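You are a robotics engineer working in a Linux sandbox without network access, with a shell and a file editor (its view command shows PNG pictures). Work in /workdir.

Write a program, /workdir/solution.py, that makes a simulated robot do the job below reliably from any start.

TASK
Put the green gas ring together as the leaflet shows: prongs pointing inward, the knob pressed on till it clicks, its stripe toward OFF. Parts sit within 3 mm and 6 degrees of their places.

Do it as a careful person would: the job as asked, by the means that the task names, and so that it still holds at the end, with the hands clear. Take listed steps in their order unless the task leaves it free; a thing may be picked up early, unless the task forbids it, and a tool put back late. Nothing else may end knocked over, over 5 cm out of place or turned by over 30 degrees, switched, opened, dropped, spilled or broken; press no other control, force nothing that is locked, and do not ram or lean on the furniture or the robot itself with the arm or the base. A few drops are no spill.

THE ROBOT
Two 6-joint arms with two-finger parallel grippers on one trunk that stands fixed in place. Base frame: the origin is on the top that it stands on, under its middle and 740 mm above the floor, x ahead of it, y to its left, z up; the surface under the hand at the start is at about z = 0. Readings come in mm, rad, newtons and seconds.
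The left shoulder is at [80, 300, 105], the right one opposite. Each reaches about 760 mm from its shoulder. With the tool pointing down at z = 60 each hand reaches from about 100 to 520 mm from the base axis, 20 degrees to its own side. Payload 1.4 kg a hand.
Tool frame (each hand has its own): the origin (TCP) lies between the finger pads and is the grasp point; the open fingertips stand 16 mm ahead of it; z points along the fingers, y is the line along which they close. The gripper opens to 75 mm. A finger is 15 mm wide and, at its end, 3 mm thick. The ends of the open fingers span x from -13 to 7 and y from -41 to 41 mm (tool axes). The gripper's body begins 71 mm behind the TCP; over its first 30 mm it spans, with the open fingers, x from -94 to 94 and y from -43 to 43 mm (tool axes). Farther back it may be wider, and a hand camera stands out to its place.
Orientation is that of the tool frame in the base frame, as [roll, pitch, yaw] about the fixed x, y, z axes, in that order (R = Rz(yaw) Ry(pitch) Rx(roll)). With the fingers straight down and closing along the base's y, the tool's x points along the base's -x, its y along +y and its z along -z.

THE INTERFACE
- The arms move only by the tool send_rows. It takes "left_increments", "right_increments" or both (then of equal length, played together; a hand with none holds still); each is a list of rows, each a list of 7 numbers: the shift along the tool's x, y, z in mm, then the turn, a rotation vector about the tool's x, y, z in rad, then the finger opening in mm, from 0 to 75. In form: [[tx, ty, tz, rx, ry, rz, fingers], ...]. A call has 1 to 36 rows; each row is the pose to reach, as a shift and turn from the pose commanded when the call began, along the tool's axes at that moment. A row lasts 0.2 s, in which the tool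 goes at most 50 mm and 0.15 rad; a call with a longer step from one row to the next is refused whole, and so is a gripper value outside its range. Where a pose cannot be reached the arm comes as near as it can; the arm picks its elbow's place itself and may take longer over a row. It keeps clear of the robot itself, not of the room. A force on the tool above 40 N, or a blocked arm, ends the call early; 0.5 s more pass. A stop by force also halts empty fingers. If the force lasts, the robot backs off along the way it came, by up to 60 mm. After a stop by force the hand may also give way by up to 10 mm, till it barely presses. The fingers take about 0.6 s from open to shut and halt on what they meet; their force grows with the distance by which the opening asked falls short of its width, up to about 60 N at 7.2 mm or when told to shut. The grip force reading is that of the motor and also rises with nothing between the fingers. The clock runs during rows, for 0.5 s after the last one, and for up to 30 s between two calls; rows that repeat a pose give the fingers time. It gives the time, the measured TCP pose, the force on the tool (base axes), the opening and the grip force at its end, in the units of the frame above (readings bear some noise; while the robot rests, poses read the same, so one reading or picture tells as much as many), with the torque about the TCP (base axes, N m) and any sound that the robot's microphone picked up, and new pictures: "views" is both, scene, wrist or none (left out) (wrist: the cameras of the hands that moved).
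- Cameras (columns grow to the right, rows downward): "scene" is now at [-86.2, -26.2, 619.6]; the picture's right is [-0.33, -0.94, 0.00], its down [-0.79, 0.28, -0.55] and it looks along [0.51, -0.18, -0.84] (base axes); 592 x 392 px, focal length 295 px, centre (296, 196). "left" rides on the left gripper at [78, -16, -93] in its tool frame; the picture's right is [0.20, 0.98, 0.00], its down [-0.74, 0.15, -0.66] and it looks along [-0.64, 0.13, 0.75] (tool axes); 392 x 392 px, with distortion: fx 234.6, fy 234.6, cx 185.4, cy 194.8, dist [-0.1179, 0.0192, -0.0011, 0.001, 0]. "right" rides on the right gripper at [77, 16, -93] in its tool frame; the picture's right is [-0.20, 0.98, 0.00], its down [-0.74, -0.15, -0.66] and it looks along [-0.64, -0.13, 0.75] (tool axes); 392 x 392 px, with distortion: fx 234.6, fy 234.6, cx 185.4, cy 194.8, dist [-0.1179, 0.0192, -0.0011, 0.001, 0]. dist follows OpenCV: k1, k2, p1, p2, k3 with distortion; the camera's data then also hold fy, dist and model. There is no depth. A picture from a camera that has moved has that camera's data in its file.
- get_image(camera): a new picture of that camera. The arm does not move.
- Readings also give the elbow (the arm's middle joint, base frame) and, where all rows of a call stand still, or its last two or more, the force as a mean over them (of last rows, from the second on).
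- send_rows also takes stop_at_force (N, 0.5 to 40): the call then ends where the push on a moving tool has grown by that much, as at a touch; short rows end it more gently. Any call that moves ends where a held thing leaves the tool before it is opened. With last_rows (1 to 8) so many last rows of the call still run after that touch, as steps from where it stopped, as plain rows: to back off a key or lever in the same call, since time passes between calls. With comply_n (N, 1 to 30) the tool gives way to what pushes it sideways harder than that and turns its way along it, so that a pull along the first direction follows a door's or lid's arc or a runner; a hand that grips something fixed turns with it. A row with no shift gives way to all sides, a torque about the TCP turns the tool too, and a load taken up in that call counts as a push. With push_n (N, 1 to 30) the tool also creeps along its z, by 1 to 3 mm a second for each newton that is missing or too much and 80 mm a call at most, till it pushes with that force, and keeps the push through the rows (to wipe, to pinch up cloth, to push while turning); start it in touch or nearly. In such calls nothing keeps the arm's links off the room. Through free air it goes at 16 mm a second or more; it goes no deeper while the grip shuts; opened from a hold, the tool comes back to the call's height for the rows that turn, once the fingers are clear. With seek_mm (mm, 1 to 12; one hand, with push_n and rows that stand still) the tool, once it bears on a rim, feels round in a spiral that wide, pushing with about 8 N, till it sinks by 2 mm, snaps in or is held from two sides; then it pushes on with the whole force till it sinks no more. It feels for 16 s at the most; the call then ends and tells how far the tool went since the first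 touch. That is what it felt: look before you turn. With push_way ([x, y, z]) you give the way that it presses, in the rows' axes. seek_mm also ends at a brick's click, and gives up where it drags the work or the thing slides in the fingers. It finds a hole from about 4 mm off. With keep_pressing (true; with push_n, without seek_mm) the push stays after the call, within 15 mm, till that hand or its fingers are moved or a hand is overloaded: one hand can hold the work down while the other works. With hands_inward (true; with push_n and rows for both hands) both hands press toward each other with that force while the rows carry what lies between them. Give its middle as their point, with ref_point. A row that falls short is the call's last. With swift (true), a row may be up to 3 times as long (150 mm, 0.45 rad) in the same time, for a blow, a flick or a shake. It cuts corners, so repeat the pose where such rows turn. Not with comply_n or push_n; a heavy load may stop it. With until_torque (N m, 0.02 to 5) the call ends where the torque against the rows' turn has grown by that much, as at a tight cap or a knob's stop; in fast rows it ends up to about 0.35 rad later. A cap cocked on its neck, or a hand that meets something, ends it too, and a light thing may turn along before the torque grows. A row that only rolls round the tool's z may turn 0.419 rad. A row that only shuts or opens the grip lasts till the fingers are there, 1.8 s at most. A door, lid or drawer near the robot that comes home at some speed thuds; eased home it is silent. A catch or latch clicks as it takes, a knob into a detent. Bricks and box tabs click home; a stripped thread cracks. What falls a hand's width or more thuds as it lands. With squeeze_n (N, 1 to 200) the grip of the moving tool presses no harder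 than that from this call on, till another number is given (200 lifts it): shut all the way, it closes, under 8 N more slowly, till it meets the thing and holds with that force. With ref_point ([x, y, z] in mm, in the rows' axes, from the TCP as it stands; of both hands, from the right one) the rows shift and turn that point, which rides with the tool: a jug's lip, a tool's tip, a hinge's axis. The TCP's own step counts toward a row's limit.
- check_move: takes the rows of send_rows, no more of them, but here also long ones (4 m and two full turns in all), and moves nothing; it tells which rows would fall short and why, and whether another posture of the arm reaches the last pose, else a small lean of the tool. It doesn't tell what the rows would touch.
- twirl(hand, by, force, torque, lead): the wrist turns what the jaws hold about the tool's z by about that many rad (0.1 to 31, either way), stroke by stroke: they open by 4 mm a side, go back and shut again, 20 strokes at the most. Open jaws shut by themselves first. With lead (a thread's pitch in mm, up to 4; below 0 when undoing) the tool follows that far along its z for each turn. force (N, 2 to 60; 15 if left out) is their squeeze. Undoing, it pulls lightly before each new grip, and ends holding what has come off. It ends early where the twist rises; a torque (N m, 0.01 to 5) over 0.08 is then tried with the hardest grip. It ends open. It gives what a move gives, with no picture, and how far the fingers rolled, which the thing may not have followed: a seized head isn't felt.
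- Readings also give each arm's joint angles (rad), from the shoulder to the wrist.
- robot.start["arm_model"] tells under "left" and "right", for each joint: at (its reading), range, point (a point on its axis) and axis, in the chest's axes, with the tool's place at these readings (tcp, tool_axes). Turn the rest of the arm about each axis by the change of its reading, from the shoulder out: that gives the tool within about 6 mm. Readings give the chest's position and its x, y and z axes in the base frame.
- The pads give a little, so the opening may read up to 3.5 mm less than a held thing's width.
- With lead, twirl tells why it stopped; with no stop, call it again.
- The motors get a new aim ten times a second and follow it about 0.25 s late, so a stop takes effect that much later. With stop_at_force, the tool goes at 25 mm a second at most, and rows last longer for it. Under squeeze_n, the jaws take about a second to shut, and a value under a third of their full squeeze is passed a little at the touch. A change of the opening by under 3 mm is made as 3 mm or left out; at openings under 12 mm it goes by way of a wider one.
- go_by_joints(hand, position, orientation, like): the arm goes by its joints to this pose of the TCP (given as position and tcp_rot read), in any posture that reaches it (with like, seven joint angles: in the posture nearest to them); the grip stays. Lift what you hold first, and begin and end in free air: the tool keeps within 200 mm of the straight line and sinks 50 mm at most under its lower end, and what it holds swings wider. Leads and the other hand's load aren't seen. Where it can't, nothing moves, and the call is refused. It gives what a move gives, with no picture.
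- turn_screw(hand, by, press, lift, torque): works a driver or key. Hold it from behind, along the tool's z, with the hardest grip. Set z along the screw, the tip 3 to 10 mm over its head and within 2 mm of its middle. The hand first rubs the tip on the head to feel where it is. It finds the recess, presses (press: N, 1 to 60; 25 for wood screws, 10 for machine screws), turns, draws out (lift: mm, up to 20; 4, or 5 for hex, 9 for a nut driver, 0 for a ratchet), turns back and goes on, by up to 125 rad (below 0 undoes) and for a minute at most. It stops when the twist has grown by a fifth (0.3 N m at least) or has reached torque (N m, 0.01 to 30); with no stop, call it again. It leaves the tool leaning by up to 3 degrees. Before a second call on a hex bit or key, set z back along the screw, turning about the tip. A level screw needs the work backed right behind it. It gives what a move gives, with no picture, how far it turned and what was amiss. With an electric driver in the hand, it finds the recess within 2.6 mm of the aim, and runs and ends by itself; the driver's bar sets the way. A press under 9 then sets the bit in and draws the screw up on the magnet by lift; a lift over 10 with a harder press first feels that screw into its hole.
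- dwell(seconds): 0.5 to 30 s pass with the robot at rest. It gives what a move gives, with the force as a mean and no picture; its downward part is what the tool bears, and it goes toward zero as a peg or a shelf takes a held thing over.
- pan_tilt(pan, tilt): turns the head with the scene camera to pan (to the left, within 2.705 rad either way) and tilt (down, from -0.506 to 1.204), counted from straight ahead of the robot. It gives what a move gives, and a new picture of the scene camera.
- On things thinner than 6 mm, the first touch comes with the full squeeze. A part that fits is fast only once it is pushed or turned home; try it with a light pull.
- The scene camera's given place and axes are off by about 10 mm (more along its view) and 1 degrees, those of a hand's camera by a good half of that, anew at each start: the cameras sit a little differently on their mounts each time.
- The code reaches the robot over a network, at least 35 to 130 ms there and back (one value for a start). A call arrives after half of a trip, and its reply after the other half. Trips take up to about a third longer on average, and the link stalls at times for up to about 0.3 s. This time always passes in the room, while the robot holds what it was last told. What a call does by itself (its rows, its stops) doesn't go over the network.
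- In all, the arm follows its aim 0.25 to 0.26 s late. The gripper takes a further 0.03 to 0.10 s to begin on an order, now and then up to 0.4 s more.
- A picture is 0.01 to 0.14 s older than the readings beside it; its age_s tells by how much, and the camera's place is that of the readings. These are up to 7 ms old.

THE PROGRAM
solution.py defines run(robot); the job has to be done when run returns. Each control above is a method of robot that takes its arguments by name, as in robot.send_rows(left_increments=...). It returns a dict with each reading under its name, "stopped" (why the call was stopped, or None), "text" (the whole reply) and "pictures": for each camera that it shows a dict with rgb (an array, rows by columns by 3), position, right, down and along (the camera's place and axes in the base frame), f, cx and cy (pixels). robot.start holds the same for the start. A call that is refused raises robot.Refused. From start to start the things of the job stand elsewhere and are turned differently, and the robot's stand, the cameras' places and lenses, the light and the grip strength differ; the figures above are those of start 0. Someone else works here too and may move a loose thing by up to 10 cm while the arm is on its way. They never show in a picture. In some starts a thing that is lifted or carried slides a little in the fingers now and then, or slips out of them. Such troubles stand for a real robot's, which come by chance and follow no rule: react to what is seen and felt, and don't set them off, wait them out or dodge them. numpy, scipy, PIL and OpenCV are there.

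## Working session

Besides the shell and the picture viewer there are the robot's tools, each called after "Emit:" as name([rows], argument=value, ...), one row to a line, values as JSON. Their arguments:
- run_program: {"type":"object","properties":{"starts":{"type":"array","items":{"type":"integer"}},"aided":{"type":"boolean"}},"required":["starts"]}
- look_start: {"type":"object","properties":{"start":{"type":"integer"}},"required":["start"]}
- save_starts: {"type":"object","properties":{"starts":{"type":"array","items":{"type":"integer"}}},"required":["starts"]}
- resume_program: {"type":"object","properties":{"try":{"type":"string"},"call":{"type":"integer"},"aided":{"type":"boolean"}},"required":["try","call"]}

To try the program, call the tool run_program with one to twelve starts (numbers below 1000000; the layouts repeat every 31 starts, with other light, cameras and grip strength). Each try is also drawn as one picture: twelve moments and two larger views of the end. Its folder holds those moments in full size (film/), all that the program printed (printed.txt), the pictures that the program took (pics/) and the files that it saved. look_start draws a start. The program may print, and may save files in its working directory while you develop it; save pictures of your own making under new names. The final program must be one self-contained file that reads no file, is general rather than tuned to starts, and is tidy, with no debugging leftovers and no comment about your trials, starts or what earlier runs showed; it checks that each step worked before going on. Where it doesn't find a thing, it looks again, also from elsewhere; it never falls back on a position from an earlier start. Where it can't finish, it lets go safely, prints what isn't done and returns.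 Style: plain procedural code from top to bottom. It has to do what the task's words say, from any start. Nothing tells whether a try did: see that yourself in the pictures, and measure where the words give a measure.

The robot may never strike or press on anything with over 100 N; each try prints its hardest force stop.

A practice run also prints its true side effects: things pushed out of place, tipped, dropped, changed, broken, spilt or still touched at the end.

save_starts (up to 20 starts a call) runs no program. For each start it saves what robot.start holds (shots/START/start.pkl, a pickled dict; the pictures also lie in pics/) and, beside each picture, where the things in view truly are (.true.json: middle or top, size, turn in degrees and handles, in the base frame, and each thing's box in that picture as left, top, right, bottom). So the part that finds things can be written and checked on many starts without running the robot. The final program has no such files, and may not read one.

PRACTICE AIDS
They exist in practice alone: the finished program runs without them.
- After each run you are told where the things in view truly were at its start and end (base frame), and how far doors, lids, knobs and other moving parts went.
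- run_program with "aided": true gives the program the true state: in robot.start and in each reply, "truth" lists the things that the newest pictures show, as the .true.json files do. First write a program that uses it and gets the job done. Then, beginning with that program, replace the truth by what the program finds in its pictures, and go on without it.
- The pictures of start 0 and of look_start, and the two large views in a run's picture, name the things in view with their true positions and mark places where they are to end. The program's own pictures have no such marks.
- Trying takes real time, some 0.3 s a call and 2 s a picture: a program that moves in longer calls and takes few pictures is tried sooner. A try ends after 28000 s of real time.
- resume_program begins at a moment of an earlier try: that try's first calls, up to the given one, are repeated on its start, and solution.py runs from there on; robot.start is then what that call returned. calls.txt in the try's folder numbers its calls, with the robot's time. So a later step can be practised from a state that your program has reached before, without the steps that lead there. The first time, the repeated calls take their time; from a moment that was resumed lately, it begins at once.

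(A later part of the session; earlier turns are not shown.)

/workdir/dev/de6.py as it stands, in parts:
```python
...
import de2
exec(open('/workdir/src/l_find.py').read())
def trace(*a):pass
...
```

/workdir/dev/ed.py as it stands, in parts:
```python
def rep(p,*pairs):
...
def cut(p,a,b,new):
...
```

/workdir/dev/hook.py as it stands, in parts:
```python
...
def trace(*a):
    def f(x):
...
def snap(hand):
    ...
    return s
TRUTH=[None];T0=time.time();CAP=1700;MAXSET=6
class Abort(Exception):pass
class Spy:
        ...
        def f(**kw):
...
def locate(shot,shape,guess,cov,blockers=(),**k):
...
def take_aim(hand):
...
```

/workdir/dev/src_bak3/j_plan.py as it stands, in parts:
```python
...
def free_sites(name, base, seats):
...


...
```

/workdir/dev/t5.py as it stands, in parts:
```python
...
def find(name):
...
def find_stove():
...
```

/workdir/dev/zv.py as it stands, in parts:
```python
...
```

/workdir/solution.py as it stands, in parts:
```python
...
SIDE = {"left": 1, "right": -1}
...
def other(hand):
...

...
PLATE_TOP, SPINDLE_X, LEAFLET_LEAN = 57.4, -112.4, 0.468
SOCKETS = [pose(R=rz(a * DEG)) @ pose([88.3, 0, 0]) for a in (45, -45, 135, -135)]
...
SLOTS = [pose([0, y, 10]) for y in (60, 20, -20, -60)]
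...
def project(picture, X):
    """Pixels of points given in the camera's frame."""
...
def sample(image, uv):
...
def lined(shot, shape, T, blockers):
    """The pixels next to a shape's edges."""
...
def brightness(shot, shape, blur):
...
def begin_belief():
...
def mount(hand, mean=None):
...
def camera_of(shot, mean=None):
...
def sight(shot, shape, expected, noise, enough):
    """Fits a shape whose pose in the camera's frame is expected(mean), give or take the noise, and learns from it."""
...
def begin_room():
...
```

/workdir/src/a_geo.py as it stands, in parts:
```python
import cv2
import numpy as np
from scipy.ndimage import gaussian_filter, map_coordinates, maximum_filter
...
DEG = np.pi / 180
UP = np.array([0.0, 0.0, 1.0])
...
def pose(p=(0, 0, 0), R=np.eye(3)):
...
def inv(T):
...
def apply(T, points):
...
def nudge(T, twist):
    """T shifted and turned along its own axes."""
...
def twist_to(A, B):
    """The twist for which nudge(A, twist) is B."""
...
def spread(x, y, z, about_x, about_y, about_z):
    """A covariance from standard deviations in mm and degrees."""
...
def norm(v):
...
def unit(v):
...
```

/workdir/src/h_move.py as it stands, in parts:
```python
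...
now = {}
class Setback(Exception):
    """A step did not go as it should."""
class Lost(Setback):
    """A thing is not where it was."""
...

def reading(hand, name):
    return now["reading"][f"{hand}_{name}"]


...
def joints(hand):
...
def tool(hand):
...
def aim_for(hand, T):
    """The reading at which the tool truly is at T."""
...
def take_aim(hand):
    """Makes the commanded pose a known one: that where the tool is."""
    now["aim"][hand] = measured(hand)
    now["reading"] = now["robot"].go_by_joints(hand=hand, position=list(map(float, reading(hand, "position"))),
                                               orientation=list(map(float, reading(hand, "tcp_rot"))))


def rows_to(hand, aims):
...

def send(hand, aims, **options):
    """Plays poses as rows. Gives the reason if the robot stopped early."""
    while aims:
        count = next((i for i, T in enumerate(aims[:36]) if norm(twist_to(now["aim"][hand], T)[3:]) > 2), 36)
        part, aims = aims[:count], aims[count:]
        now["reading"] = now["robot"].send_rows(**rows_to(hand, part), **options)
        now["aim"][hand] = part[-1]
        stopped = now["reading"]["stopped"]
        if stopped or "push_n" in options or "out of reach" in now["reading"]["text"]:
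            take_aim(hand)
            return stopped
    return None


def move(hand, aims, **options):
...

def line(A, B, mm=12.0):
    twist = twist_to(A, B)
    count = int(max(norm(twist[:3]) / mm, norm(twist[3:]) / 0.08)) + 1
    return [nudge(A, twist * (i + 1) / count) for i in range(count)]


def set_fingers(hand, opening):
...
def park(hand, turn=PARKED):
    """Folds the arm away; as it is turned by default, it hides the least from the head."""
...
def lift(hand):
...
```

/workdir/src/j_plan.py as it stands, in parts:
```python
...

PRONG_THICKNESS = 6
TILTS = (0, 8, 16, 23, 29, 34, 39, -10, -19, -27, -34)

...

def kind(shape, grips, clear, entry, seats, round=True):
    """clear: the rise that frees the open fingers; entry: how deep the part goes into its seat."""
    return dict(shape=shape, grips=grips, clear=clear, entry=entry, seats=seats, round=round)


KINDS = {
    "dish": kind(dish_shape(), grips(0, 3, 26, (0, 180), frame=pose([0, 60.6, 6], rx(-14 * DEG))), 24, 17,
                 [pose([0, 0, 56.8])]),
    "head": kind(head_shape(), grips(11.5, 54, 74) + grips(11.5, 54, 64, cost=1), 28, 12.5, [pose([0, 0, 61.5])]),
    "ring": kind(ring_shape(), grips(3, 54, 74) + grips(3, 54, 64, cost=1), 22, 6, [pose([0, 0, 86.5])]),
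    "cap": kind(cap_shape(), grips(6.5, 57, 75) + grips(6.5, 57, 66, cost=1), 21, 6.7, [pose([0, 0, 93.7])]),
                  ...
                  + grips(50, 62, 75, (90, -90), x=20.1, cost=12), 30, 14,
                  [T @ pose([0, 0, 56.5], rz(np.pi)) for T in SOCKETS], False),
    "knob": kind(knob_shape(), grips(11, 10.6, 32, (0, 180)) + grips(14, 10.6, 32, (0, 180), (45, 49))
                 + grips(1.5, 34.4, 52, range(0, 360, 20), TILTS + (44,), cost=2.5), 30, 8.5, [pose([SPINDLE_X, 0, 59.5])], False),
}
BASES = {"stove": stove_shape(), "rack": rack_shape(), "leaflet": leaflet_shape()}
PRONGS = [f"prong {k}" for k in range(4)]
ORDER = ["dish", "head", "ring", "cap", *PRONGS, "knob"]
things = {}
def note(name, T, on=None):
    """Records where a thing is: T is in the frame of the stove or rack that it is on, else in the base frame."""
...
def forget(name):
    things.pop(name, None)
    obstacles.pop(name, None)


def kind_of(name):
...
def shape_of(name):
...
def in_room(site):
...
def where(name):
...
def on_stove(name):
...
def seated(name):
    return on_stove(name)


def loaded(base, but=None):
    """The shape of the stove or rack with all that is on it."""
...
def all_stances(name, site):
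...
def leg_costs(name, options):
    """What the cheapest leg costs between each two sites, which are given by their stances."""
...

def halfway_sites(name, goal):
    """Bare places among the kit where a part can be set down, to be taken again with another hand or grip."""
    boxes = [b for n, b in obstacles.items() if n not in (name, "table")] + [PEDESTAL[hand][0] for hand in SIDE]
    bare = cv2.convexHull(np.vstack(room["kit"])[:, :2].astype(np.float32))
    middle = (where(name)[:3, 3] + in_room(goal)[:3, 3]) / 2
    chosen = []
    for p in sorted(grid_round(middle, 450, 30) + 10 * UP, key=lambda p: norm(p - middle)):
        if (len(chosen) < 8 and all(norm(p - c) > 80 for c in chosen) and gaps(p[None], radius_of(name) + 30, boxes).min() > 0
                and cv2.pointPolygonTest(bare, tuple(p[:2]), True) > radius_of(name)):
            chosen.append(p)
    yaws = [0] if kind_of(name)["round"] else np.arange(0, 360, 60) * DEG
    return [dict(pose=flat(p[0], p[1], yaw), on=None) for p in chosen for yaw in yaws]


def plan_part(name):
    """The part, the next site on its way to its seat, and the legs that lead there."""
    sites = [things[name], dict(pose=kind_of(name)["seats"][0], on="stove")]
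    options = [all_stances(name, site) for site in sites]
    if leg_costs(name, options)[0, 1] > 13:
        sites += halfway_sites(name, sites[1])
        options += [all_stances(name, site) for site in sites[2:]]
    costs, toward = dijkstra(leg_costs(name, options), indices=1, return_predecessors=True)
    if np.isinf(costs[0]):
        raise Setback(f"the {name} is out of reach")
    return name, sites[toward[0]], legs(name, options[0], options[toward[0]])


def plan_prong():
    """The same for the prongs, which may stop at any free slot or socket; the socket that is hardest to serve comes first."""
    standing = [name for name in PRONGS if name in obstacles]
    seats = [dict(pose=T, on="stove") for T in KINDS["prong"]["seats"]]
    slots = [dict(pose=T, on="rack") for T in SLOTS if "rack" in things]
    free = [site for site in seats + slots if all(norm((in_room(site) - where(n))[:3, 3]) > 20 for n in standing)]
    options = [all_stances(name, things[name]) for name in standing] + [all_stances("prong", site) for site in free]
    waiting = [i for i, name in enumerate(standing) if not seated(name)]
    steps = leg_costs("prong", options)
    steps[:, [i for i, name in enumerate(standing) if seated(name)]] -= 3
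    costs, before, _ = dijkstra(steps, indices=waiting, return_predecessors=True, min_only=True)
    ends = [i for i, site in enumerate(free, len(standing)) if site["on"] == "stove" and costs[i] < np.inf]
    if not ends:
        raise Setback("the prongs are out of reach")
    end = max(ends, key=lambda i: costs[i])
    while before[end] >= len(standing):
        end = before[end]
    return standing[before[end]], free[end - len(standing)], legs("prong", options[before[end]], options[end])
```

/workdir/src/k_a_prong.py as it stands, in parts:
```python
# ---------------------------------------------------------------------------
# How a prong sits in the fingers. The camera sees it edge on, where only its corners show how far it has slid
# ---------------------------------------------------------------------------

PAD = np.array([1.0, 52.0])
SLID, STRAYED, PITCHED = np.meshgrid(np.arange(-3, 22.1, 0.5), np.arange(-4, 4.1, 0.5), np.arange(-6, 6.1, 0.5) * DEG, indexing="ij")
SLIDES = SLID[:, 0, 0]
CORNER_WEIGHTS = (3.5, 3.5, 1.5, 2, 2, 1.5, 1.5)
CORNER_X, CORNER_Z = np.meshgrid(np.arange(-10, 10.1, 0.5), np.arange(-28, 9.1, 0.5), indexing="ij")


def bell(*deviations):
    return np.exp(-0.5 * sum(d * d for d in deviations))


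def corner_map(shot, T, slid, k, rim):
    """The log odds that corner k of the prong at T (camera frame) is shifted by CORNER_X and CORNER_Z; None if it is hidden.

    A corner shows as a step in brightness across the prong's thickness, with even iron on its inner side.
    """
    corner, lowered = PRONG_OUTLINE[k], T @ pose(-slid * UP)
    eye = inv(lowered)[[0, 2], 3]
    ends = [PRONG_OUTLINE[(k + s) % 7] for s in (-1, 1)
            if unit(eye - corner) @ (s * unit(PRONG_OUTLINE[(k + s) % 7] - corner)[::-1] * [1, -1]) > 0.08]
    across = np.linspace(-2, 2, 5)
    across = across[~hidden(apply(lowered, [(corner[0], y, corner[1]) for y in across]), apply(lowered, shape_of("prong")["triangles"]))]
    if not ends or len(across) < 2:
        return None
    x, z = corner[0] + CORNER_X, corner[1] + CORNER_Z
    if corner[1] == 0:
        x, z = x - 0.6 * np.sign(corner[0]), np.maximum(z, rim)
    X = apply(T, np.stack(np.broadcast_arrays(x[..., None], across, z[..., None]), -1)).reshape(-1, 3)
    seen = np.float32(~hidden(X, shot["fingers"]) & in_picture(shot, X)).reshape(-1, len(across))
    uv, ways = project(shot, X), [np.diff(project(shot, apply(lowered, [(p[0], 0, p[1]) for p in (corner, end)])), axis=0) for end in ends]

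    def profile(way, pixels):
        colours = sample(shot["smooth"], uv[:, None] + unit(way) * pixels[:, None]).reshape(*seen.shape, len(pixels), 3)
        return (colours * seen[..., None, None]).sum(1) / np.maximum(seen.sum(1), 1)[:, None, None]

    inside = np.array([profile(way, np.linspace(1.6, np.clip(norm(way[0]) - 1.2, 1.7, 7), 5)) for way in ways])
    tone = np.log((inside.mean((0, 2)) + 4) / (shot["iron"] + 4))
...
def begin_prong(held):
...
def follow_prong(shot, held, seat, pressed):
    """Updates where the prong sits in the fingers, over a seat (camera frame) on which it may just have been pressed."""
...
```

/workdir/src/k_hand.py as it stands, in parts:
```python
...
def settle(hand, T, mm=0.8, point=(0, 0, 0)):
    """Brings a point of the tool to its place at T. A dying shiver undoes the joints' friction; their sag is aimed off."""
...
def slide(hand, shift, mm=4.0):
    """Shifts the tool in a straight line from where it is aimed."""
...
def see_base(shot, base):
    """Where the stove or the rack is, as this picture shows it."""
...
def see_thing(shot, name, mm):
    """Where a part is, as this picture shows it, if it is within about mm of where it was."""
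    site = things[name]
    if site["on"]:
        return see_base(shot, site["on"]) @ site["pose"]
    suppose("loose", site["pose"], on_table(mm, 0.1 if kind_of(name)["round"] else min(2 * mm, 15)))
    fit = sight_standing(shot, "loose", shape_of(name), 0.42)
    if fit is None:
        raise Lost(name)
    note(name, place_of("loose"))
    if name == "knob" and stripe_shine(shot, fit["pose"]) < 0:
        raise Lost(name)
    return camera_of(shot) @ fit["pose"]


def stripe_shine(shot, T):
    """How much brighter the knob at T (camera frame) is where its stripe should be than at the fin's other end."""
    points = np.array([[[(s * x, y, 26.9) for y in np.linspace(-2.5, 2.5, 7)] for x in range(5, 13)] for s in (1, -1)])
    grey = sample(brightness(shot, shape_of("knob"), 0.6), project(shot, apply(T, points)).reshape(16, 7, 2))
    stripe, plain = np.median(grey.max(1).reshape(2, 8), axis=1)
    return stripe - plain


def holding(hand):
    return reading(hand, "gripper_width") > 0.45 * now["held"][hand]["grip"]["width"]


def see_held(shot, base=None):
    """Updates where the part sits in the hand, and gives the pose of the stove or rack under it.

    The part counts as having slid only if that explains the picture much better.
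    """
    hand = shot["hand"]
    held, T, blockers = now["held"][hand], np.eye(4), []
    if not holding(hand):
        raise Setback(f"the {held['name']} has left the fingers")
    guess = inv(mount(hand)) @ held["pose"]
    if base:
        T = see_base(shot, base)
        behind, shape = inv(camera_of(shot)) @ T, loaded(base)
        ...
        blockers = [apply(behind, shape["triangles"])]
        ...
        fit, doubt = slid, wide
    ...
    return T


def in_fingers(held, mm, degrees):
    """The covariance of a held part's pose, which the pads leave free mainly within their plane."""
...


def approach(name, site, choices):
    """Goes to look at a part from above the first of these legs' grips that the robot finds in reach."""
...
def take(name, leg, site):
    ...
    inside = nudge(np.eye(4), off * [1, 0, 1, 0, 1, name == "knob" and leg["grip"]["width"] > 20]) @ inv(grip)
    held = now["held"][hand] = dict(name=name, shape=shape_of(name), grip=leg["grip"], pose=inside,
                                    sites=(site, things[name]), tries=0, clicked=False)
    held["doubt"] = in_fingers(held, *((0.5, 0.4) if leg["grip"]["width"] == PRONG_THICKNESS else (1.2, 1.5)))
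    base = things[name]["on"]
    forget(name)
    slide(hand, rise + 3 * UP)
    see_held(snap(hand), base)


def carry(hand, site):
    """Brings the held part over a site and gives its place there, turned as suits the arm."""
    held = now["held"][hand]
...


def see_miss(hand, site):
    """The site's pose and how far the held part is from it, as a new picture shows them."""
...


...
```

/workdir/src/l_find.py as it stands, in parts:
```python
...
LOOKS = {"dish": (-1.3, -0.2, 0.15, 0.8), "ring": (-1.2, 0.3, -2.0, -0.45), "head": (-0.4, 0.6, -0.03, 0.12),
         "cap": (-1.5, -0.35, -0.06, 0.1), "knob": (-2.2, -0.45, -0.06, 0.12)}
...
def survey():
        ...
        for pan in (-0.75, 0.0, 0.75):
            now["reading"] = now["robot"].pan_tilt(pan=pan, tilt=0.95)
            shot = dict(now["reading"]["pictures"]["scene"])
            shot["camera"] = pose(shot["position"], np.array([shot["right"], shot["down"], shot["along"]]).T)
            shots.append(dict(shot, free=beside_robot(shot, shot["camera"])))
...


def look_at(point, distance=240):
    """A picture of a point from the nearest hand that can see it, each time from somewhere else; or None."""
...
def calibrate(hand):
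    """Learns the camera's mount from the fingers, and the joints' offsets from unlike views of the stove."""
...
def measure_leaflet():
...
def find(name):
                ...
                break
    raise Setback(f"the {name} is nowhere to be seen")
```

View /workdir/v/a.png

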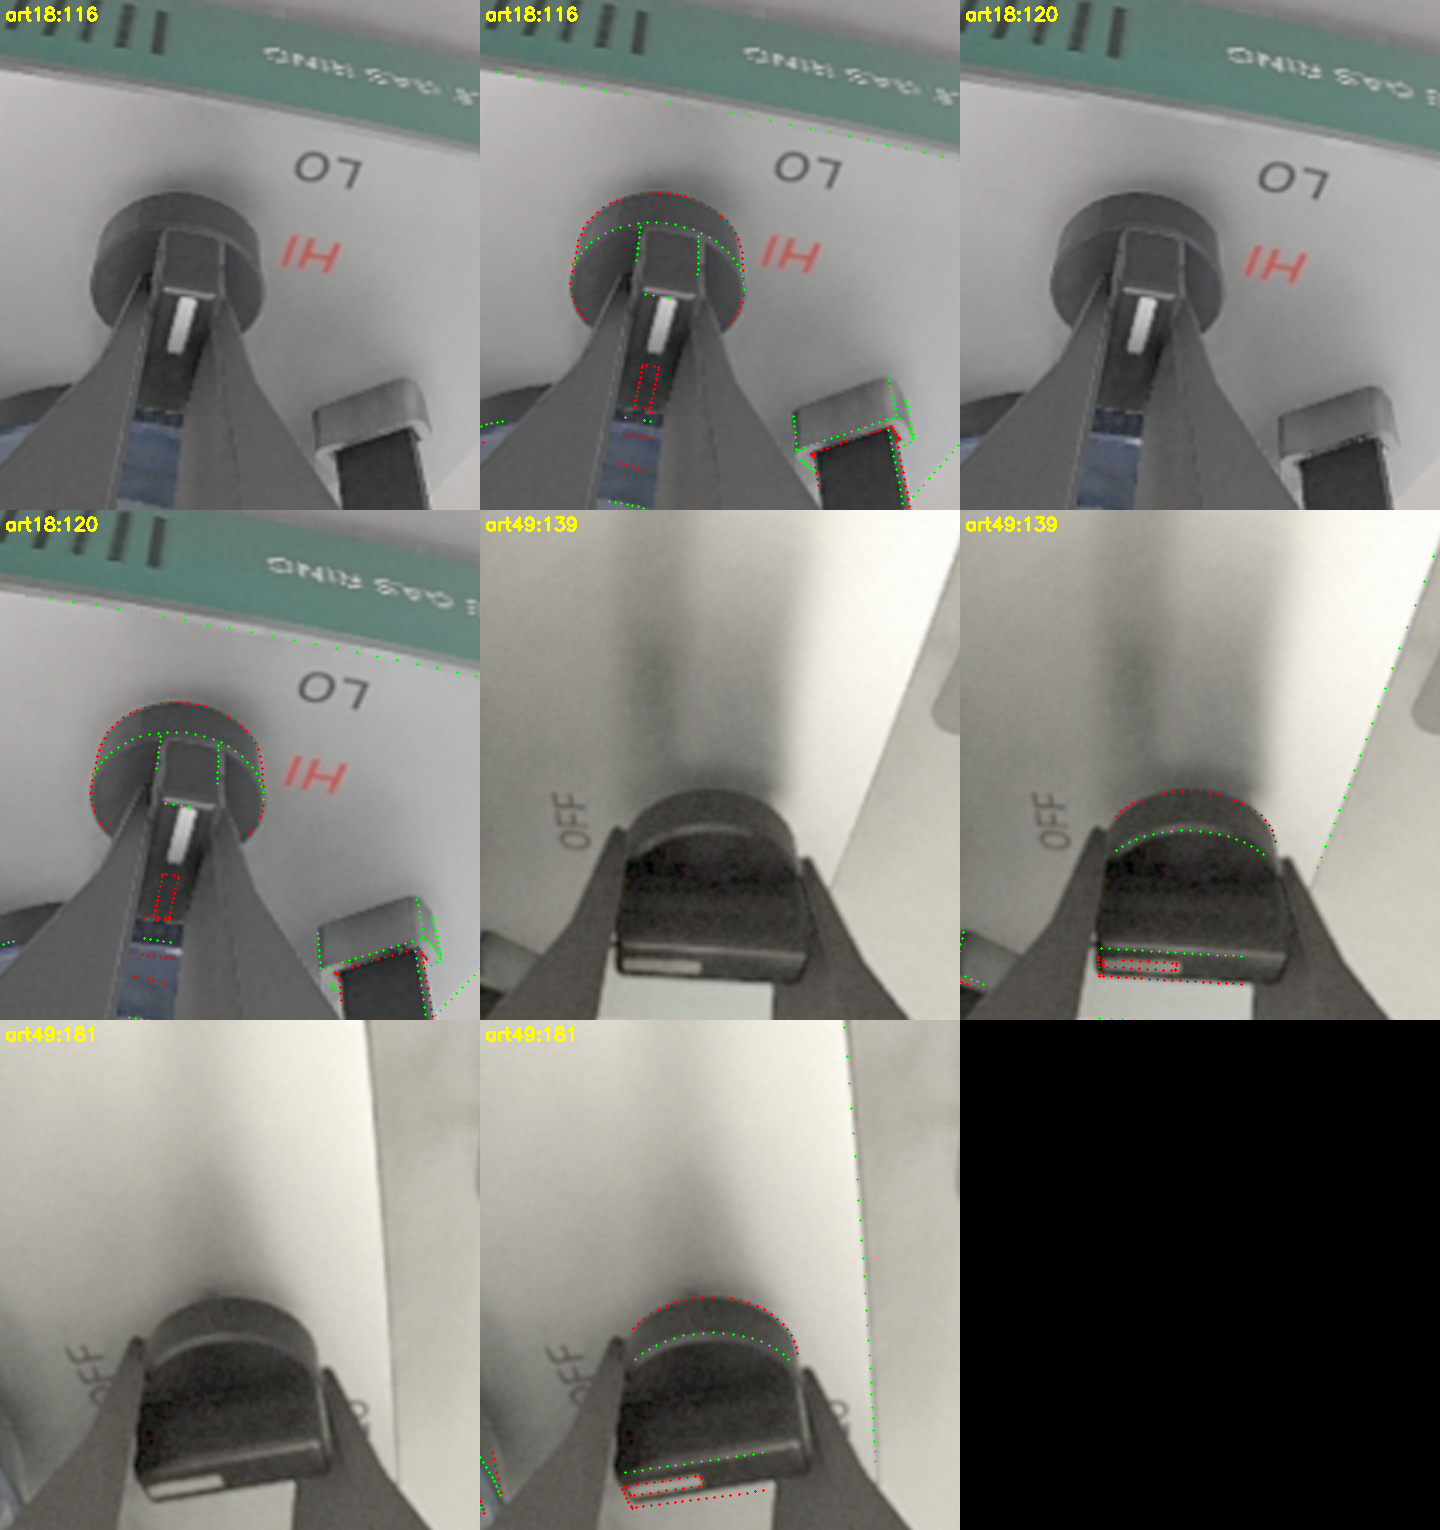

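```bash
cd /workdir/dev; python3 - <<'E'
from ed import *
rep('src/k_a_prong.py',('''        x, z = x - 0.6 * np.sign(corner[0]), np.maximum(z, rim)
''','''        x, z = x + 0.6 * np.sign(corner[0]) * np.clip(rim - z, -1, 1), np.maximum(z, rim)
'''))
# one place for all calls
rep('src/h_move.py',('''def reading(hand, name):''','''def call(control, **arguments):
    """Uses one of the robot's controls and keeps its reply as the newest reading."""
    try:
        now["reading"] = getattr(now["robot"], control)(**arguments)
    except now["robot"].Refused as refusal:
        raise Setback(f"{control} was refused: {refusal}") from None
    now["snaps"] += "snap" in str(now["reading"].get("heard"))
    return now["reading"]


def reading(hand, name):'''),
('''    now["reading"] = now["robot"].go_by_joints(hand=hand, position=list(map(float, reading(hand, "position"))),
                                               orientation=list(map(float, reading(hand, "tcp_rot"))))
''','''    with suppress(Setback):
        call("go_by_joints", hand=hand, position=list(map(float, reading(hand, "position"))),
             orientation=list(map(float, reading(hand, "tcp_rot"))))
'''))
cut('src/h_move.py','def send(hand','def line(','''def move(hand, aims):
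    """Plays poses as rows."""
    while aims:
        count = next((i for i, T in enumerate(aims[:36]) if norm(twist_to(now["aim"][hand], T)[3:]) > 2), 36)
        part, aims = aims[:count], aims[count:]
        reply = call("send_rows", **rows_to(hand, part))
        now["aim"][hand] = part[-1]
        if reply["stopped"] or "out of reach" in reply["text"]:
            take_aim(hand)
            if reply["stopped"]:
                raise Setback(f"the {hand} arm was stopped: {reply['stopped']}")
            return


''')
rep('src/a_geo.py',('import cv2\n','from contextlib import suppress\n\nimport cv2\n'))
rep('src/l_find.py',('''            now["reading"] = now["robot"].pan_tilt(pan=pan, tilt=0.95)
            shot = dict(now["reading"]["pictures"]["scene"])
''','''            shot = dict(call("pan_tilt", pan=pan, tilt=0.95)["pictures"]["scene"])
'''))
rep('src/j_plan.py',('''def kind(shape, grips, clear, entry, seats, round=True):
    """clear: the rise that frees the open fingers; entry: how deep the part goes into its seat."""
    return dict(shape=shape, grips=grips, clear=clear, entry=entry, seats=seats, round=round)
''','''def kind(shape, grips, clear, entry, seats, round=True, push=LIGHT_PUSH):
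    """clear: the rise that frees the open fingers; entry: how deep the part goes into its seat; push: the force for that."""
    return dict(shape=shape, grips=grips, clear=clear, entry=entry, seats=seats, round=round, push=push)
'''),('PRONG_THICKNESS = 6\n','PRONG_THICKNESS, LIGHT_PUSH = 6, 6\n'),('for T in SOCKETS], False),','for T in SOCKETS], False, 13),'),
(', 30, 8.5, [pose([SPINDLE_X, 0, 59.5])], False),',', 30, 8.5,\n                 [pose([SPINDLE_X, 0, 59.5])], False, 28),'),
('''    return on_stove(name)
''','''    return on_stove(name) and name not in now["amiss"]
'''),
('''    things.pop(name, None)
''','''    now["amiss"].discard(name)
    things.pop(name, None)
'''),
('''    sites = [things[name], dict(pose=kind_of(name)["seats"][0], on="stove")]
    options = [all_stances(name, site) for site in sites]
    if leg_costs(name, options)[0, 1] > 13:
''','''    seat = min(kind_of(name)["seats"], key=lambda T: norm((where("stove") @ T - where(name))[:3, 3]))
    sites = [things[name], dict(pose=seat, on="stove")]
    options = [all_stances(name, site) for site in sites]
    if leg_costs(name, options)[0, 1] > 13 and name not in PRONGS:
'''))
rep('src/k_hand.py',('''    if name == "knob" and stripe_shine(shot, fit["pose"]) < 0:
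''','''    if name == "knob" and turned_round(shot, fit["pose"]):
'''))
cut('src/k_hand.py','def stripe_shine','def holding','''def turned_round(shot, T):
    """Whether the knob at T (camera frame) shows its stripe at the wrong end of the fin."""
    points = np.array([[[(s * x, y, 26.9) for y in np.linspace(-2.5, 2.5, 7)] for x in range(5, 13)] for s in (1, -1)])
    grey = sample(brightness(shot, shape_of("knob"), 0.6), project(shot, apply(T, points)).reshape(16, 7, 2))
    stripe, plain = np.median(grey.max(1).reshape(2, 8), axis=1)
    return stripe < plain and unit(inv(T)[:3, 3] - 26.9 * UP)[2] > 0.35


''')
rep('src/l_find.py',('stripe_shine(shot, fit["pose"]) < 0','turned_round(shot, fit["pose"])'))
cut('src/k_hand.py','def see_held','def in_fingers','''def see_held(hand, site, pressed=False):
    """Updates where the part sits in the hand, and gives the pose of the site under it, from a new picture."""
    held, shot, blockers = now["held"][hand], snap(hand), []
    if not holding(hand):
        raise Setback(f"the {held['name']} has left the fingers")
    base = see_base(shot, site["on"]) if site["on"] else np.eye(4)
    behind = inv(camera_of(shot)) @ base
    if held["grip"]["width"] == PRONG_THICKNESS:
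        follow_prong(shot, held, behind @ site["pose"], pressed)
        return base @ site["pose"]
    if site["on"]:
        own = apply(inv(mount(hand)) @ held["pose"], held["shape"]["triangles"])
        shot["free"] = shot["free"] & ~lined(shot, loaded(site["on"]), behind, [own])
        blockers = [apply(behind, loaded(site["on"])["triangles"])]
    follow_part(shot, held, blockers, pressed)
    return base @ site["pose"]


def follow_part(shot, held, blockers, pressed):
    """Fits the held part where it was in the fingers and farther off; it has slid if that explains the picture better."""
    hand = shot["hand"]
    doubt, wide = (held["doubt"] + in_fingers(held, *more) for more in ((0.5, 0.7) if pressed else (0.15, 0.15), (4, 6)))
    fit, slid = (locate(shot, held["shape"], inv(mount(hand)) @ held["pose"], covariance, blockers) for covariance in (doubt, wide))
    trace("   held", held["name"], *[f["share"] if f else None for f in (fit, slid)])
    if slid and slid["merit"] > max(0.45, fit["share"] + 0.02 if fit else 0):
        trace("SLID", held["name"], twist_to(inv(mount(hand)) @ held["pose"], slid["pose"]))
        fit, doubt = slid, wide
    if fit and fit["merit"] > 0.35:
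        held.update(pose=mount(hand) @ fit["pose"], doubt=np.linalg.inv(np.linalg.inv(doubt) + 0.5 * fit["information"]))


''')
cut('src/k_hand.py','    held = now["held"][hand] = dict','def carry','''    held = now["held"][hand] = dict(name=name, shape=shape_of(name), grip=leg["grip"], pose=inside,
                                    sites=(site, things[name]), tries=0, sure=True)
    held["doubt"] = in_fingers(held, 1.2, 1.5)
    if leg["grip"]["width"] == PRONG_THICKNESS:
        begin_prong(held)
    forget(name)
    slide(hand, rise + 3 * UP)
    see_held(hand, held["sites"][1])


''')
cut('src/k_hand.py','def see_miss',None,'''def see_miss(hand, site, pressed=False):
    """The site's pose and how far the held part is from it, as a new picture shows them."""
    seat = see_held(hand, site, pressed)
    return seat, twist_to(seat, tool(hand) @ now["held"][hand]["pose"])


def line_up(hand, site):
    """Holds the part just over its place."""
    held = now["held"][hand]
    low = (kind_of(held["name"])["entry"] if site["on"] else 3) + 4.5
    for look in range(8):
        seat, miss = see_miss(hand, site)
        trace("align", held["name"], miss)
        if low - 3.5 < miss[2] < low + 3 and norm(miss[:2]) < 0.7 and norm(miss[3:] * [1, 1, 0.5]) < 0.9 * DEG:
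            break
        if miss[2] > low + 22 or norm(miss[:2]) > 5 or (look < 2 and miss[2] > low + 5 and not held["sure"]):
            settle(hand, pose((low + 12) * UP) @ seat @ inv(held["pose"]), 3, held["pose"][:3, 3])
        else:
            settle(hand, pose(low * UP) @ seat @ inv(held["pose"]), 0.6, held["pose"][:3, 3])


def press(hand, force, **options):
    """Lowers the tool till it pushes straight down with that force."""
    T = tool(hand)
    way = twist_to(aim_for(hand, T), aim_for(hand, pose(-UP) @ T))[:3]
    call("send_rows", **rows_to(hand, [now["aim"][hand]] * (3 if options else 14)), push_n=force,
         push_way=list(map(float, way)), **options)
    trace("press", now["reading"]["text"].split("\\n"), reading(hand, "contact_force"))
    take_aim(hand)


def let_go(hand, site):
    held = now["held"].pop(hand)
    set_fingers(hand, min(held["grip"]["opening"], held["grip"]["width"] + (14 if held["grip"]["width"] < 60 else 7)))
    note(held["name"], site["pose"], site["on"])
    slide(hand, (kind_of(held["name"])["clear"] + 2 - 0.7 * max(held.get("slid", 0), 0)) * UP)


def put(hand, site):
    """Sets the held part down. On the stove or rack it feels for the seat, and a tight part then gets a firm push."""
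    name, snaps = now["held"][hand]["name"], now["snaps"]
    site, entry, push = carry(hand, site), kind_of(name)["entry"], kind_of(name)["push"]
    if not site["on"]:
        line_up(hand, site)
        press(hand, 2)
        return let_go(hand, site)
    for width in (3, 4, 3, 5):
        line_up(hand, site)
        press(hand, push, seek_mm=width)
        if push > LIGHT_PUSH and now["snaps"] == snaps:
            press(hand, push)
        _, miss = see_miss(hand, site, True)
        trace("after", name, miss, now["snaps"] - snaps)
        if name == "knob" and now["snaps"] == snaps and miss[2] < 6:
            press(hand, 30, seek_mm=1)
            press(hand, 30)
        home = miss[2] < 0.45 * entry + 0.5 and norm(miss[:2]) < 5 and norm(miss[3:5]) < 5 * DEG
        if now["snaps"] > snaps if name == "knob" else home:
            return let_go(hand, site)
        slide(hand, (entry + 8 - miss[2]) * UP)
    raise Setback(f"the {name} does not go into its place")


def see_placed(shot, name, site):
    """The fit of a part at a site on the stove or rack, with how far it is from there; None if that is out of sight."""
    base = inv(camera_of(shot)) @ see_base(shot, site["on"])
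    blockers = [apply(base, loaded(site["on"], name)["triangles"])]
    fit = locate(shot, shape_of(name), base @ site["pose"], spread(2, 2, 3, 3, 3, 0.1 if kind_of(name)["round"] else 4), blockers)
    if fit is None or fit["amount"] < 25:
        return None
    fit["miss"] = twist_to(base @ site["pose"], fit["pose"])
    trace("placed", name, fit["share"], int(fit["amount"]), fit["miss"])
    return fit


def check_placed(name, shot):
    """Makes sure that a part sits as it should, looking from elsewhere as long as there is doubt."""
    site, fits = things[name], []
    for look in range(3):
        shot = look_at(in_room(site)[:3, 3], 190) if look else shot
        if shot and (fit := see_placed(shot, name, site)):
            if fit["share"] > 0.33 and np.abs(fit["miss"][:3]).max() < 3 and norm(fit["miss"][3:5]) < 5 * DEG:
                return
            fits.append(fit)
    if len(fits) < 2:
        return
    best = max(fits, key=lambda fit: fit["share"])
    if best["share"] < 0.33:
        raise Lost(name)
    note(name, nudge(site["pose"], best["miss"] * [1, 1, 1, 0, 0, 0]), site["on"])
    now["amiss"].add(name)
    raise Setback(f"the {name} does not sit right")


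''')
rep('src/l_find.py',('''    raise Setback(f"the {name} is nowhere to be seen")
''','''    raise Setback(f"the {name} is nowhere to be seen")


def find_prong(name):
    """Looks for a prong in the slots and sockets that no other one stands in."""
    for site in sorted(free_sites(), key=lambda site: norm(in_room(site)[:3, 3] - now["last place"][name])):
        for _ in range(2):
            shot = look_at(apply(in_room(site), [15, 0, 35]), 190)
            fit = shot and see_placed(shot, name, site)
            if fit and fit["share"] > 0.5 and norm(fit["miss"][:2]) < 4 and fit["miss"][2] < 10:
                now["lost"].discard(name)
                return note(name, site["pose"] @ pose(UP * fit["miss"][2] * (fit["miss"][2] > 3)), site["on"])
    raise Hopeless(f"the {name} has fallen")
'''))
rep('src/j_plan.py',('''def plan_prong():
''','''def free_sites():
    """The sockets of the stove and the slots of the rack that no prong stands in."""
    sites = [dict(pose=T, on="stove") for T in KINDS["prong"]["seats"]] + [dict(pose=T, on="rack") for T in SLOTS]
    return [site for site in sites if site["on"] in things
            and all(norm((in_room(site) - where(name))[:3, 3]) > 20 for name in PRONGS if name in obstacles)]


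def plan_prong():
'''),('''    standing = [name for name in PRONGS if name in obstacles]
    seats = [dict(pose=T, on="stove") for T in KINDS["prong"]["seats"]]
    slots = [dict(pose=T, on="rack") for T in SLOTS if "rack" in things]
    free = [site for site in seats + slots if all(norm((in_room(site) - where(n))[:3, 3]) > 20 for n in standing)]
''','''    standing, free = [name for name in PRONGS if name in obstacles], free_sites()
'''))
rep('src/h_move.py',('''def call(control''','''class Hopeless(Exception):
    """The job cannot be finished."""


def call(control'''))
open('/workdir/src/m_run.py','w').write('''# ---------------------------------------------------------------------------
# The job
# ---------------------------------------------------------------------------

MOST_SETBACKS, MOST_SECONDS = 14, 2700


def begin(robot):
    now.clear()
    now.update({"robot": robot, "reading": robot.start, "aim": {}, "held": {}, "calibrated": set(), "setbacks": 0,
                "opening": {hand: 75.0 for hand in SIDE}, "sag": {hand: np.zeros(6) for hand in SIDE},
                "lost": {"stove", "leaflet", "rack", *LOOKS}, "last place": {}, "searched": set(), "looks": 0,
                "failed grips": [], "leg": None, "amiss": set(), "snaps": 0})
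    begin_belief()
    begin_room()
    things.clear()
    things.update({name: dict(pose=slot, on="rack") for name, slot in zip(PRONGS, SLOTS)})
    for hand in SIDE:
        take_aim(hand)
        with suppress(Setback):
            park(hand, joints(hand)[0])


def fetch(name, site, choices):
    """Picks up a part, if it is still where it was; else only learns where it is."""
    for hand in {leg["hand"] for leg in choices[:1]} - now["calibrated"]:
        park(other(hand))
        return calibrate(hand)
    leg, before = approach(name, site, choices), where(name)
    see_thing(snap(leg["hand"]), name, 5)
    if norm((where(name) - before)[:3, 3]) < 15:
        trace("LEG", name, leg["hand"], leg["cost"], round(-np.arcsin(leg['grip']['pose'][2,0])/DEG), leg['grip']['width'], site['on'], site['pose'][:2,3].round())
        now["leg"] = leg
        take(name, leg, site)


def deliver(hand):
    """Puts the held part at its site or, where that has failed, back where it came from, to be taken anew."""
    held = now["held"][hand]
    site = held["sites"][held["tries"] % 2]
    held["tries"] += 1
    put(hand, site)
    now["leg"] = None
    if site["on"] and held["name"] != "knob":
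        check_placed(held["name"], snap(hand))


def final_check():
    """Looks once more at the parts that lie loose on top."""
    shot = look_at(apply(where("stove"), [0, 0, 90]), 220)
    for name in ("cap", *PRONGS):
        check_placed(name, shot)


def step():
    """Does the next thing that is needed. True when the job is done."""
    unsought = [name for name in ("rack", *LOOKS) if name in now["lost"] - now["searched"]]
    fallen = [name for name in PRONGS if name in now["lost"]]
    name = next((name for name in ORDER if not seated(name)), None)
    if "stove" in now["lost"]:
        find_stove()
    elif "leaflet" in now["lost"]:
        measure_leaflet()
    elif unsought:
        now["searched"].add(unsought[0])
        find(unsought[0])
    elif now["held"]:
        deliver(*now["held"])
    elif name is None:
        final_check()
        return True
    elif name in PRONGS and "rack" in now["lost"]:
        find("rack")
    elif fallen:
        find_prong(fallen[0])
    elif name in now["lost"]:
        find(name)
    elif now["amiss"]:
        fetch(*plan_part(min(now["amiss"])))
    else:
        fetch(*(plan_prong() if name in PRONGS else plan_part(name)))
    return False


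def lose(name):
    now["lost"].add(name)
    now["searched"].discard(name)
    if name in ORDER:
        forget(name)


def recover(setback):
    """Notes what is lost and gets the hands up and clear."""
    if now["leg"]:
        now["failed grips"].append((now["leg"]["hand"], now["leg"]["grip"]))
    if isinstance(setback, Lost):
        lose(setback.name)
    for hand in SIDE:
        if hand in now["held"] and not holding(hand):
            held = now["held"].pop(hand)
            now["last place"][held["name"]] = (tool(hand) @ held["pose"])[:3, 3] * [1, 1, 0]
            lose(held["name"])
        if hand not in now["held"] and now["opening"][hand] == 0:
            set_fingers(hand, min(reading(hand, "gripper_width") + 14, 75))
        if tool(hand)[2, 3] < 150:
            lift(hand)


def work():
    """Goes step by step till the job is done, and tries again after a setback."""
    while now["setbacks"] < MOST_SETBACKS and now["reading"]["time_s"] < MOST_SECONDS:
        try:
            if step():
                return
        except Setback as setback:
            trace("SETBACK", setback)
            now["setbacks"] += 1
            with suppress(Setback):
                recover(setback)
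    raise Hopeless("too much went wrong")


def set_aside(hand):
    """Leaves the held part where it came from or, failing that, on a bare place of the table."""
    held = now["held"][hand]
    with suppress(Setback):
        return put(hand, held["sites"][1])
    held["grip"] = dict(held["grip"], width=held["grip"]["width"] + 0.1)
    for site in bare_sites(held["name"], tool(hand)[:3, 3]):
        with suppress(Setback):
            if hand in now["held"]:
                put(hand, site)


def run(robot):
    begin(robot)
    try:
        work()
    except Hopeless as reason:
        print(f"Giving up: {reason}.")
    for hand in SIDE:
        if hand in now["held"]:
            set_aside(hand)
        with suppress(Setback):
            if not park(hand):
                lift(hand)
    todo = [name for name in ORDER if not seated(name)]
    print("Not done: " + ", ".join(todo) if todo else "The gas ring is put together.")
''')
rep('src/m_run.py',('''    held["grip"] = dict(held["grip"], width=held["grip"]["width"] + 0.1)
''',''))
rep('src/j_plan.py',('''def halfway_sites(name, goal):
    """Bare places among the kit where a part can be set down, to be taken again with another hand or grip."""
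''','''def bare_sites(name, middle):
    """Places among the kit, near a point, where a part can be set down, to be taken again with another hand or grip."""
'''),('''    middle = (where(name)[:3, 3] + in_room(goal)[:3, 3]) / 2
''',''),('halfway_sites(name, sites[1])','bare_sites(name, (where(name) + in_room(sites[1]))[:3, 3] / 2)'))
rep('dev/hook.py',('CAP=1700;MAXSET=6','CAP=2600;MAXSET=7'))
E
grep -n "send(\|stripe_shine\|\"robot\"\]\." ../src/*.py | cut -c1-170; python3 build.py hook.py t5.py; python3 -m pyflakes ../solution.py 2>&1 | head -20
```

```text
../src/h_move.py:30:    except now["robot"].Refused as refusal:
../src/h_move.py:78:        now["why"] = now["robot"].check_move(**rows_to(hand, some))["text"]
../src/h_move.py:80:    except now["robot"].Refused as e:
../src/h_move.py:204:    shot = dict(now["robot"].get_image(camera=hand)["pictures"][hand], hand=hand, joints=joints(hand),
2016 lines
python3.13: No module named pyflakes
```

```bash
cd /workdir; python3 - <<'E'
import glob,re
for f in sorted(glob.glob('runs/02[12]*/trace.txt')):
    for l in open(f):
        w=l.split()
        if len(w)>3 and w[2] in('SLID',) and w[3]!='prong':
            v=[float(x) for x in re.findall(r'\[(.*?)\]',l)[-1].split()]
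            if max(map(abs,v))>1.8 and float(w[0])<1100:print(f[5:16],l.strip())
        if len(w)>3 and w[2]=='after' and w[3] not in('prong','knob'):
            v=[float(x) for x in re.findall(r'\[(.*?)\]',l)[-1].split()]
            if max(map(abs,v))>2.5:print(f[5:16],l.strip())
E
cat dev/pa2.py | head -50
```

```text
021_start17 226 #30 after dish [-0.07  0.75  3.44  1.2   0.29  0.54]
021_start17 378 #48 after ring [-0.1  -0.05  2.53 -0.27 -1.4   0.4 ]
021_start18 328 #40 after dish [-0.91 -1.07  3.6   0.53  0.01 -0.24]
021_start18 839 #104 SLID knob [ 1.85  0.05 -3.27  0.61  1.62  1.78]
021_start26 169 #21 SLID dish [ 0.7  -0.13 -7.78  0.39 -0.42  0.74]
021_start26 209 #24 after dish [ 0.72 -0.53  2.78 -0.11 -0.58 -0.07]
021_start26 362 #41 SLID ring [ 0.23 -2.78  1.69 -3.94 -0.52 -0.03]
021_start26 362 #41 after ring [-0.56 -1.52  3.01 -0.76 -0.02 -0.75]
021_start3/ 589 #68 SLID ring [ 0.5   0.46  0.59  1.91 -2.48 -0.06]
022_start32 513 #80 SLID ring [ 0.27 -1.82  0.97 -3.46  0.25  0.  ]
022_start34 229 #33 after dish [ 1.63  0.21  3.57  0.28 -2.13  0.05]
022_start34 434 #55 after ring [ 0.95 -3.13  4.31 -7.61  5.39 -0.55]
022_start34 521 #62 SLID ring [ 0.77  0.69 -1.79  3.21 -3.05  0.07]
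022_start47 261 #42 SLID dish [-1.86  0.26 -0.82  0.88  3.69  0.35]
022_start47 286 #46 after dish [-0.74 -0.    4.83  0.11  0.1   0.49]
022_start47 522 #78 SLID cap [-0.28 -1.41 -0.59  3.    0.25 -0.04]
022_start47 522 #78 after cap [-1.01 -3.75 -0.63 -1.55  0.72 -0.07]
022_start48 248 #34 after dish [0.11 1.17 2.85 1.31 0.22 0.06]
022_start48 397 #53 SLID ring [-0.35  0.1   0.23 -0.86  2.33 -0.01]
022_start49 867 #120 SLID knob [ 0.12  3.04 -4.25 -7.05 -0.38  0.66]
022_start49 940 #129 SLID knob [ 0.17 -1.    2.93  9.43 -0.97  0.19]
022_start49 949 #130 SLID knob [-0.19  0.56 -2.9  -8.41  1.26  0.37]
022_start49 979 #134 SLID knob [ 0.1  -1.01  2.91  9.14 -1.13  0.01]
022_start49 988 #135 SLID knob [-0.12  0.47 -2.79 -8.26  1.31  0.19]
022_start49 1070 #144 SLID knob [ 0.12 -1.07  2.98  9.39 -1.39 -0.04]
022_start49 1074 #145 SLID knob [-0.15  0.61 -2.95 -8.39  1.35  0.09]
022_start57 248 #33 after dish [ 0.59 -0.31  3.98 -0.87 -1.57 -0.54]
022_start57 411 #53 SLID ring [ 0.82  1.76 -1.43 -2.7   0.58 -0.02]
from v0 import *
import sys
O=pickle.load(open('pa1.pkl','rb'))
names={'dish':'enamel drip dish','head':'burner head','flame':'brass flame ring','cap':'burner cap','knob':'gas ring knob'}
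def dish(p): return joined([turned([(p['rb'],0,.5,-1),(p['ro'],p['zo'],1,-1),(p['ri'],p['zi'],.5,-1),(p['rf'],p['zf'],.3,-1),(p['rh'],p['zh'],1,-1),(p['rh'],0,1,-1)],64)],mix=(1,0,0))
def head(p): return joined([turned([(p['rs'],0,.3,0),(p['rs'],p['z1'],0,0),(p['ro'],p['z1'],.5,0),(p['ro'],p['z2'],1,0),(p['rb'],p['z2'],.5,0),(p['rb'],p['z3'],.5,0),(p['ri'],p['z3'],1,-1),(p['rh'],p['z4'],.3,-2),(p['rh'],0,0,0)])],mix=GREY)
def flame(p): return joined([turned([(p['ro'],0,1,-1),(p['ro'],p['z1'],1,-1),(p['ri'],p['z1'],1,-1),(p['ri'],0,1,-1)])],mix=(-.5,-.5,1.),plain=True)
def cap(p): return joined([turned([(p['rs'],0,.3,-1),(p['rs'],p['z1'],0,-1),(p['ro'],p['z1'],1,-1),(p['ro'],p['z2'],1,-1),(p['rt'],p['z3'],1,-1),(0,p['z3'],0,-1)])],mix=GREY,plain=False)
def knob(p):
    disc=turned([(p['ro'],0,1,-1),(p['rt'],p['z1'],1,-1),(0,p['z1'],0,-1)],32)
    fin=loft([oblong(-p['l0'],p['l0'],p['w0'],p['z1'],.5,1),oblong(-p['l1'],p['l1'],p['w1'],p['z2'],.5,1),oblong(p['s0'],p['s1'],p['sw'],p['z2']),level(np.tile([(p['s0']+p['s1'])/2,0],(8,1)),p['z2'])],[-1,-1,1],[0,1,1.5,0],1.5)
    return joined([disc,fin],mix=GREY,plain=False)
CFG={'dish':(dish,dict(rb=61,ro=66,zo=19,ri=63,zi=19,rf=58,zf=2,rh=20.6,zh=2),'rb zo ri rf zf rh zh'),
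'head':(head,dict(rs=12.3,z1=14,ro=27,z2=24,rb=17.5,z3=31,ri=15,rh=9,z4=14),'z1 z2 rb ri rh z4'),
'flame':(flame,dict(ro=27,ri=18,z1=14),'ri z1'),
'cap':(cap,dict(rs=17.5,z1=8,ro=28.5,z2=14,rt=26,z3=17),'z1 z2 rt'),
'knob':(knob,dict(ro=17,rt=16.5,z1=10,l0=16,l1=16,w0=5.5,w1=5,z2=27,s0=2,s1=15,sw=1.8),'rt z1 l0 l1 w0 w1 z2 s0 s1 sw')}
if __name__=='__main__':
  ims=[]
  for tag in sys.argv[1:]:
    build,P,free=CFG[tag];obs=[];M=build(P)
    for run,D in O.items():
        ob=[]
        for d in D:
            if d['tag']!=tag:continue
            t=d['truth'][names[tag]];G=inv(d['C'])@flat(*t['centre'][:2],(t['yaw']+90)*DEG)
            uv=project(d['shot'],G[:3,3])
            if uv[1]>230 or uv[1]<15 or not 40<uv[0]<350:continue
            r=locate(d['shot'],M,G,spread(4,4,3,.4,.4,2))
            if r is None or r['share']<.4:continue
            ob.append(dict(shot=d['shot'],T=r['pose'],guess=G,prior=np.linalg.inv(spread(4,4,3,.4,.4,2)),C=d['C']))
        obs+=ob
    P=ba(build,P,free.split(),obs,verbose=False,pw=.3)
    print(tag,np.array([o['share'] for o in obs]));E=np.array([twist_to(o['guess'],o['T']) for o in obs])/[1,1,1,DEG,DEG,DEG];print(E.mean(0),E.std(0))
    M=build(P)
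    for o in obs[::max(1,len(obs)//6)][:6]:
        X=apply(o['T'],[0,0,12]);uv=project(o['shot'],X);s={'dish':85,'knob':30}.get(tag,42)*234/norm(X)
        im=draw(o['shot'],[(M,o['T'])],5,(uv[0]-s,uv[1]-s,uv[0]+s,uv[1]+s));ims.append(cv2.resize(im,(300,300),interpolation=cv2.INTER_AREA))
  save('a',grid(ims,6))
```

```bash
cd /workdir/dev; export OMP_NUM_THREADS=1; python3 zv.py 130 110 270 250 4 022_start49:119 022_start49:120 022_start49:178 
```

```text
(no output)
```

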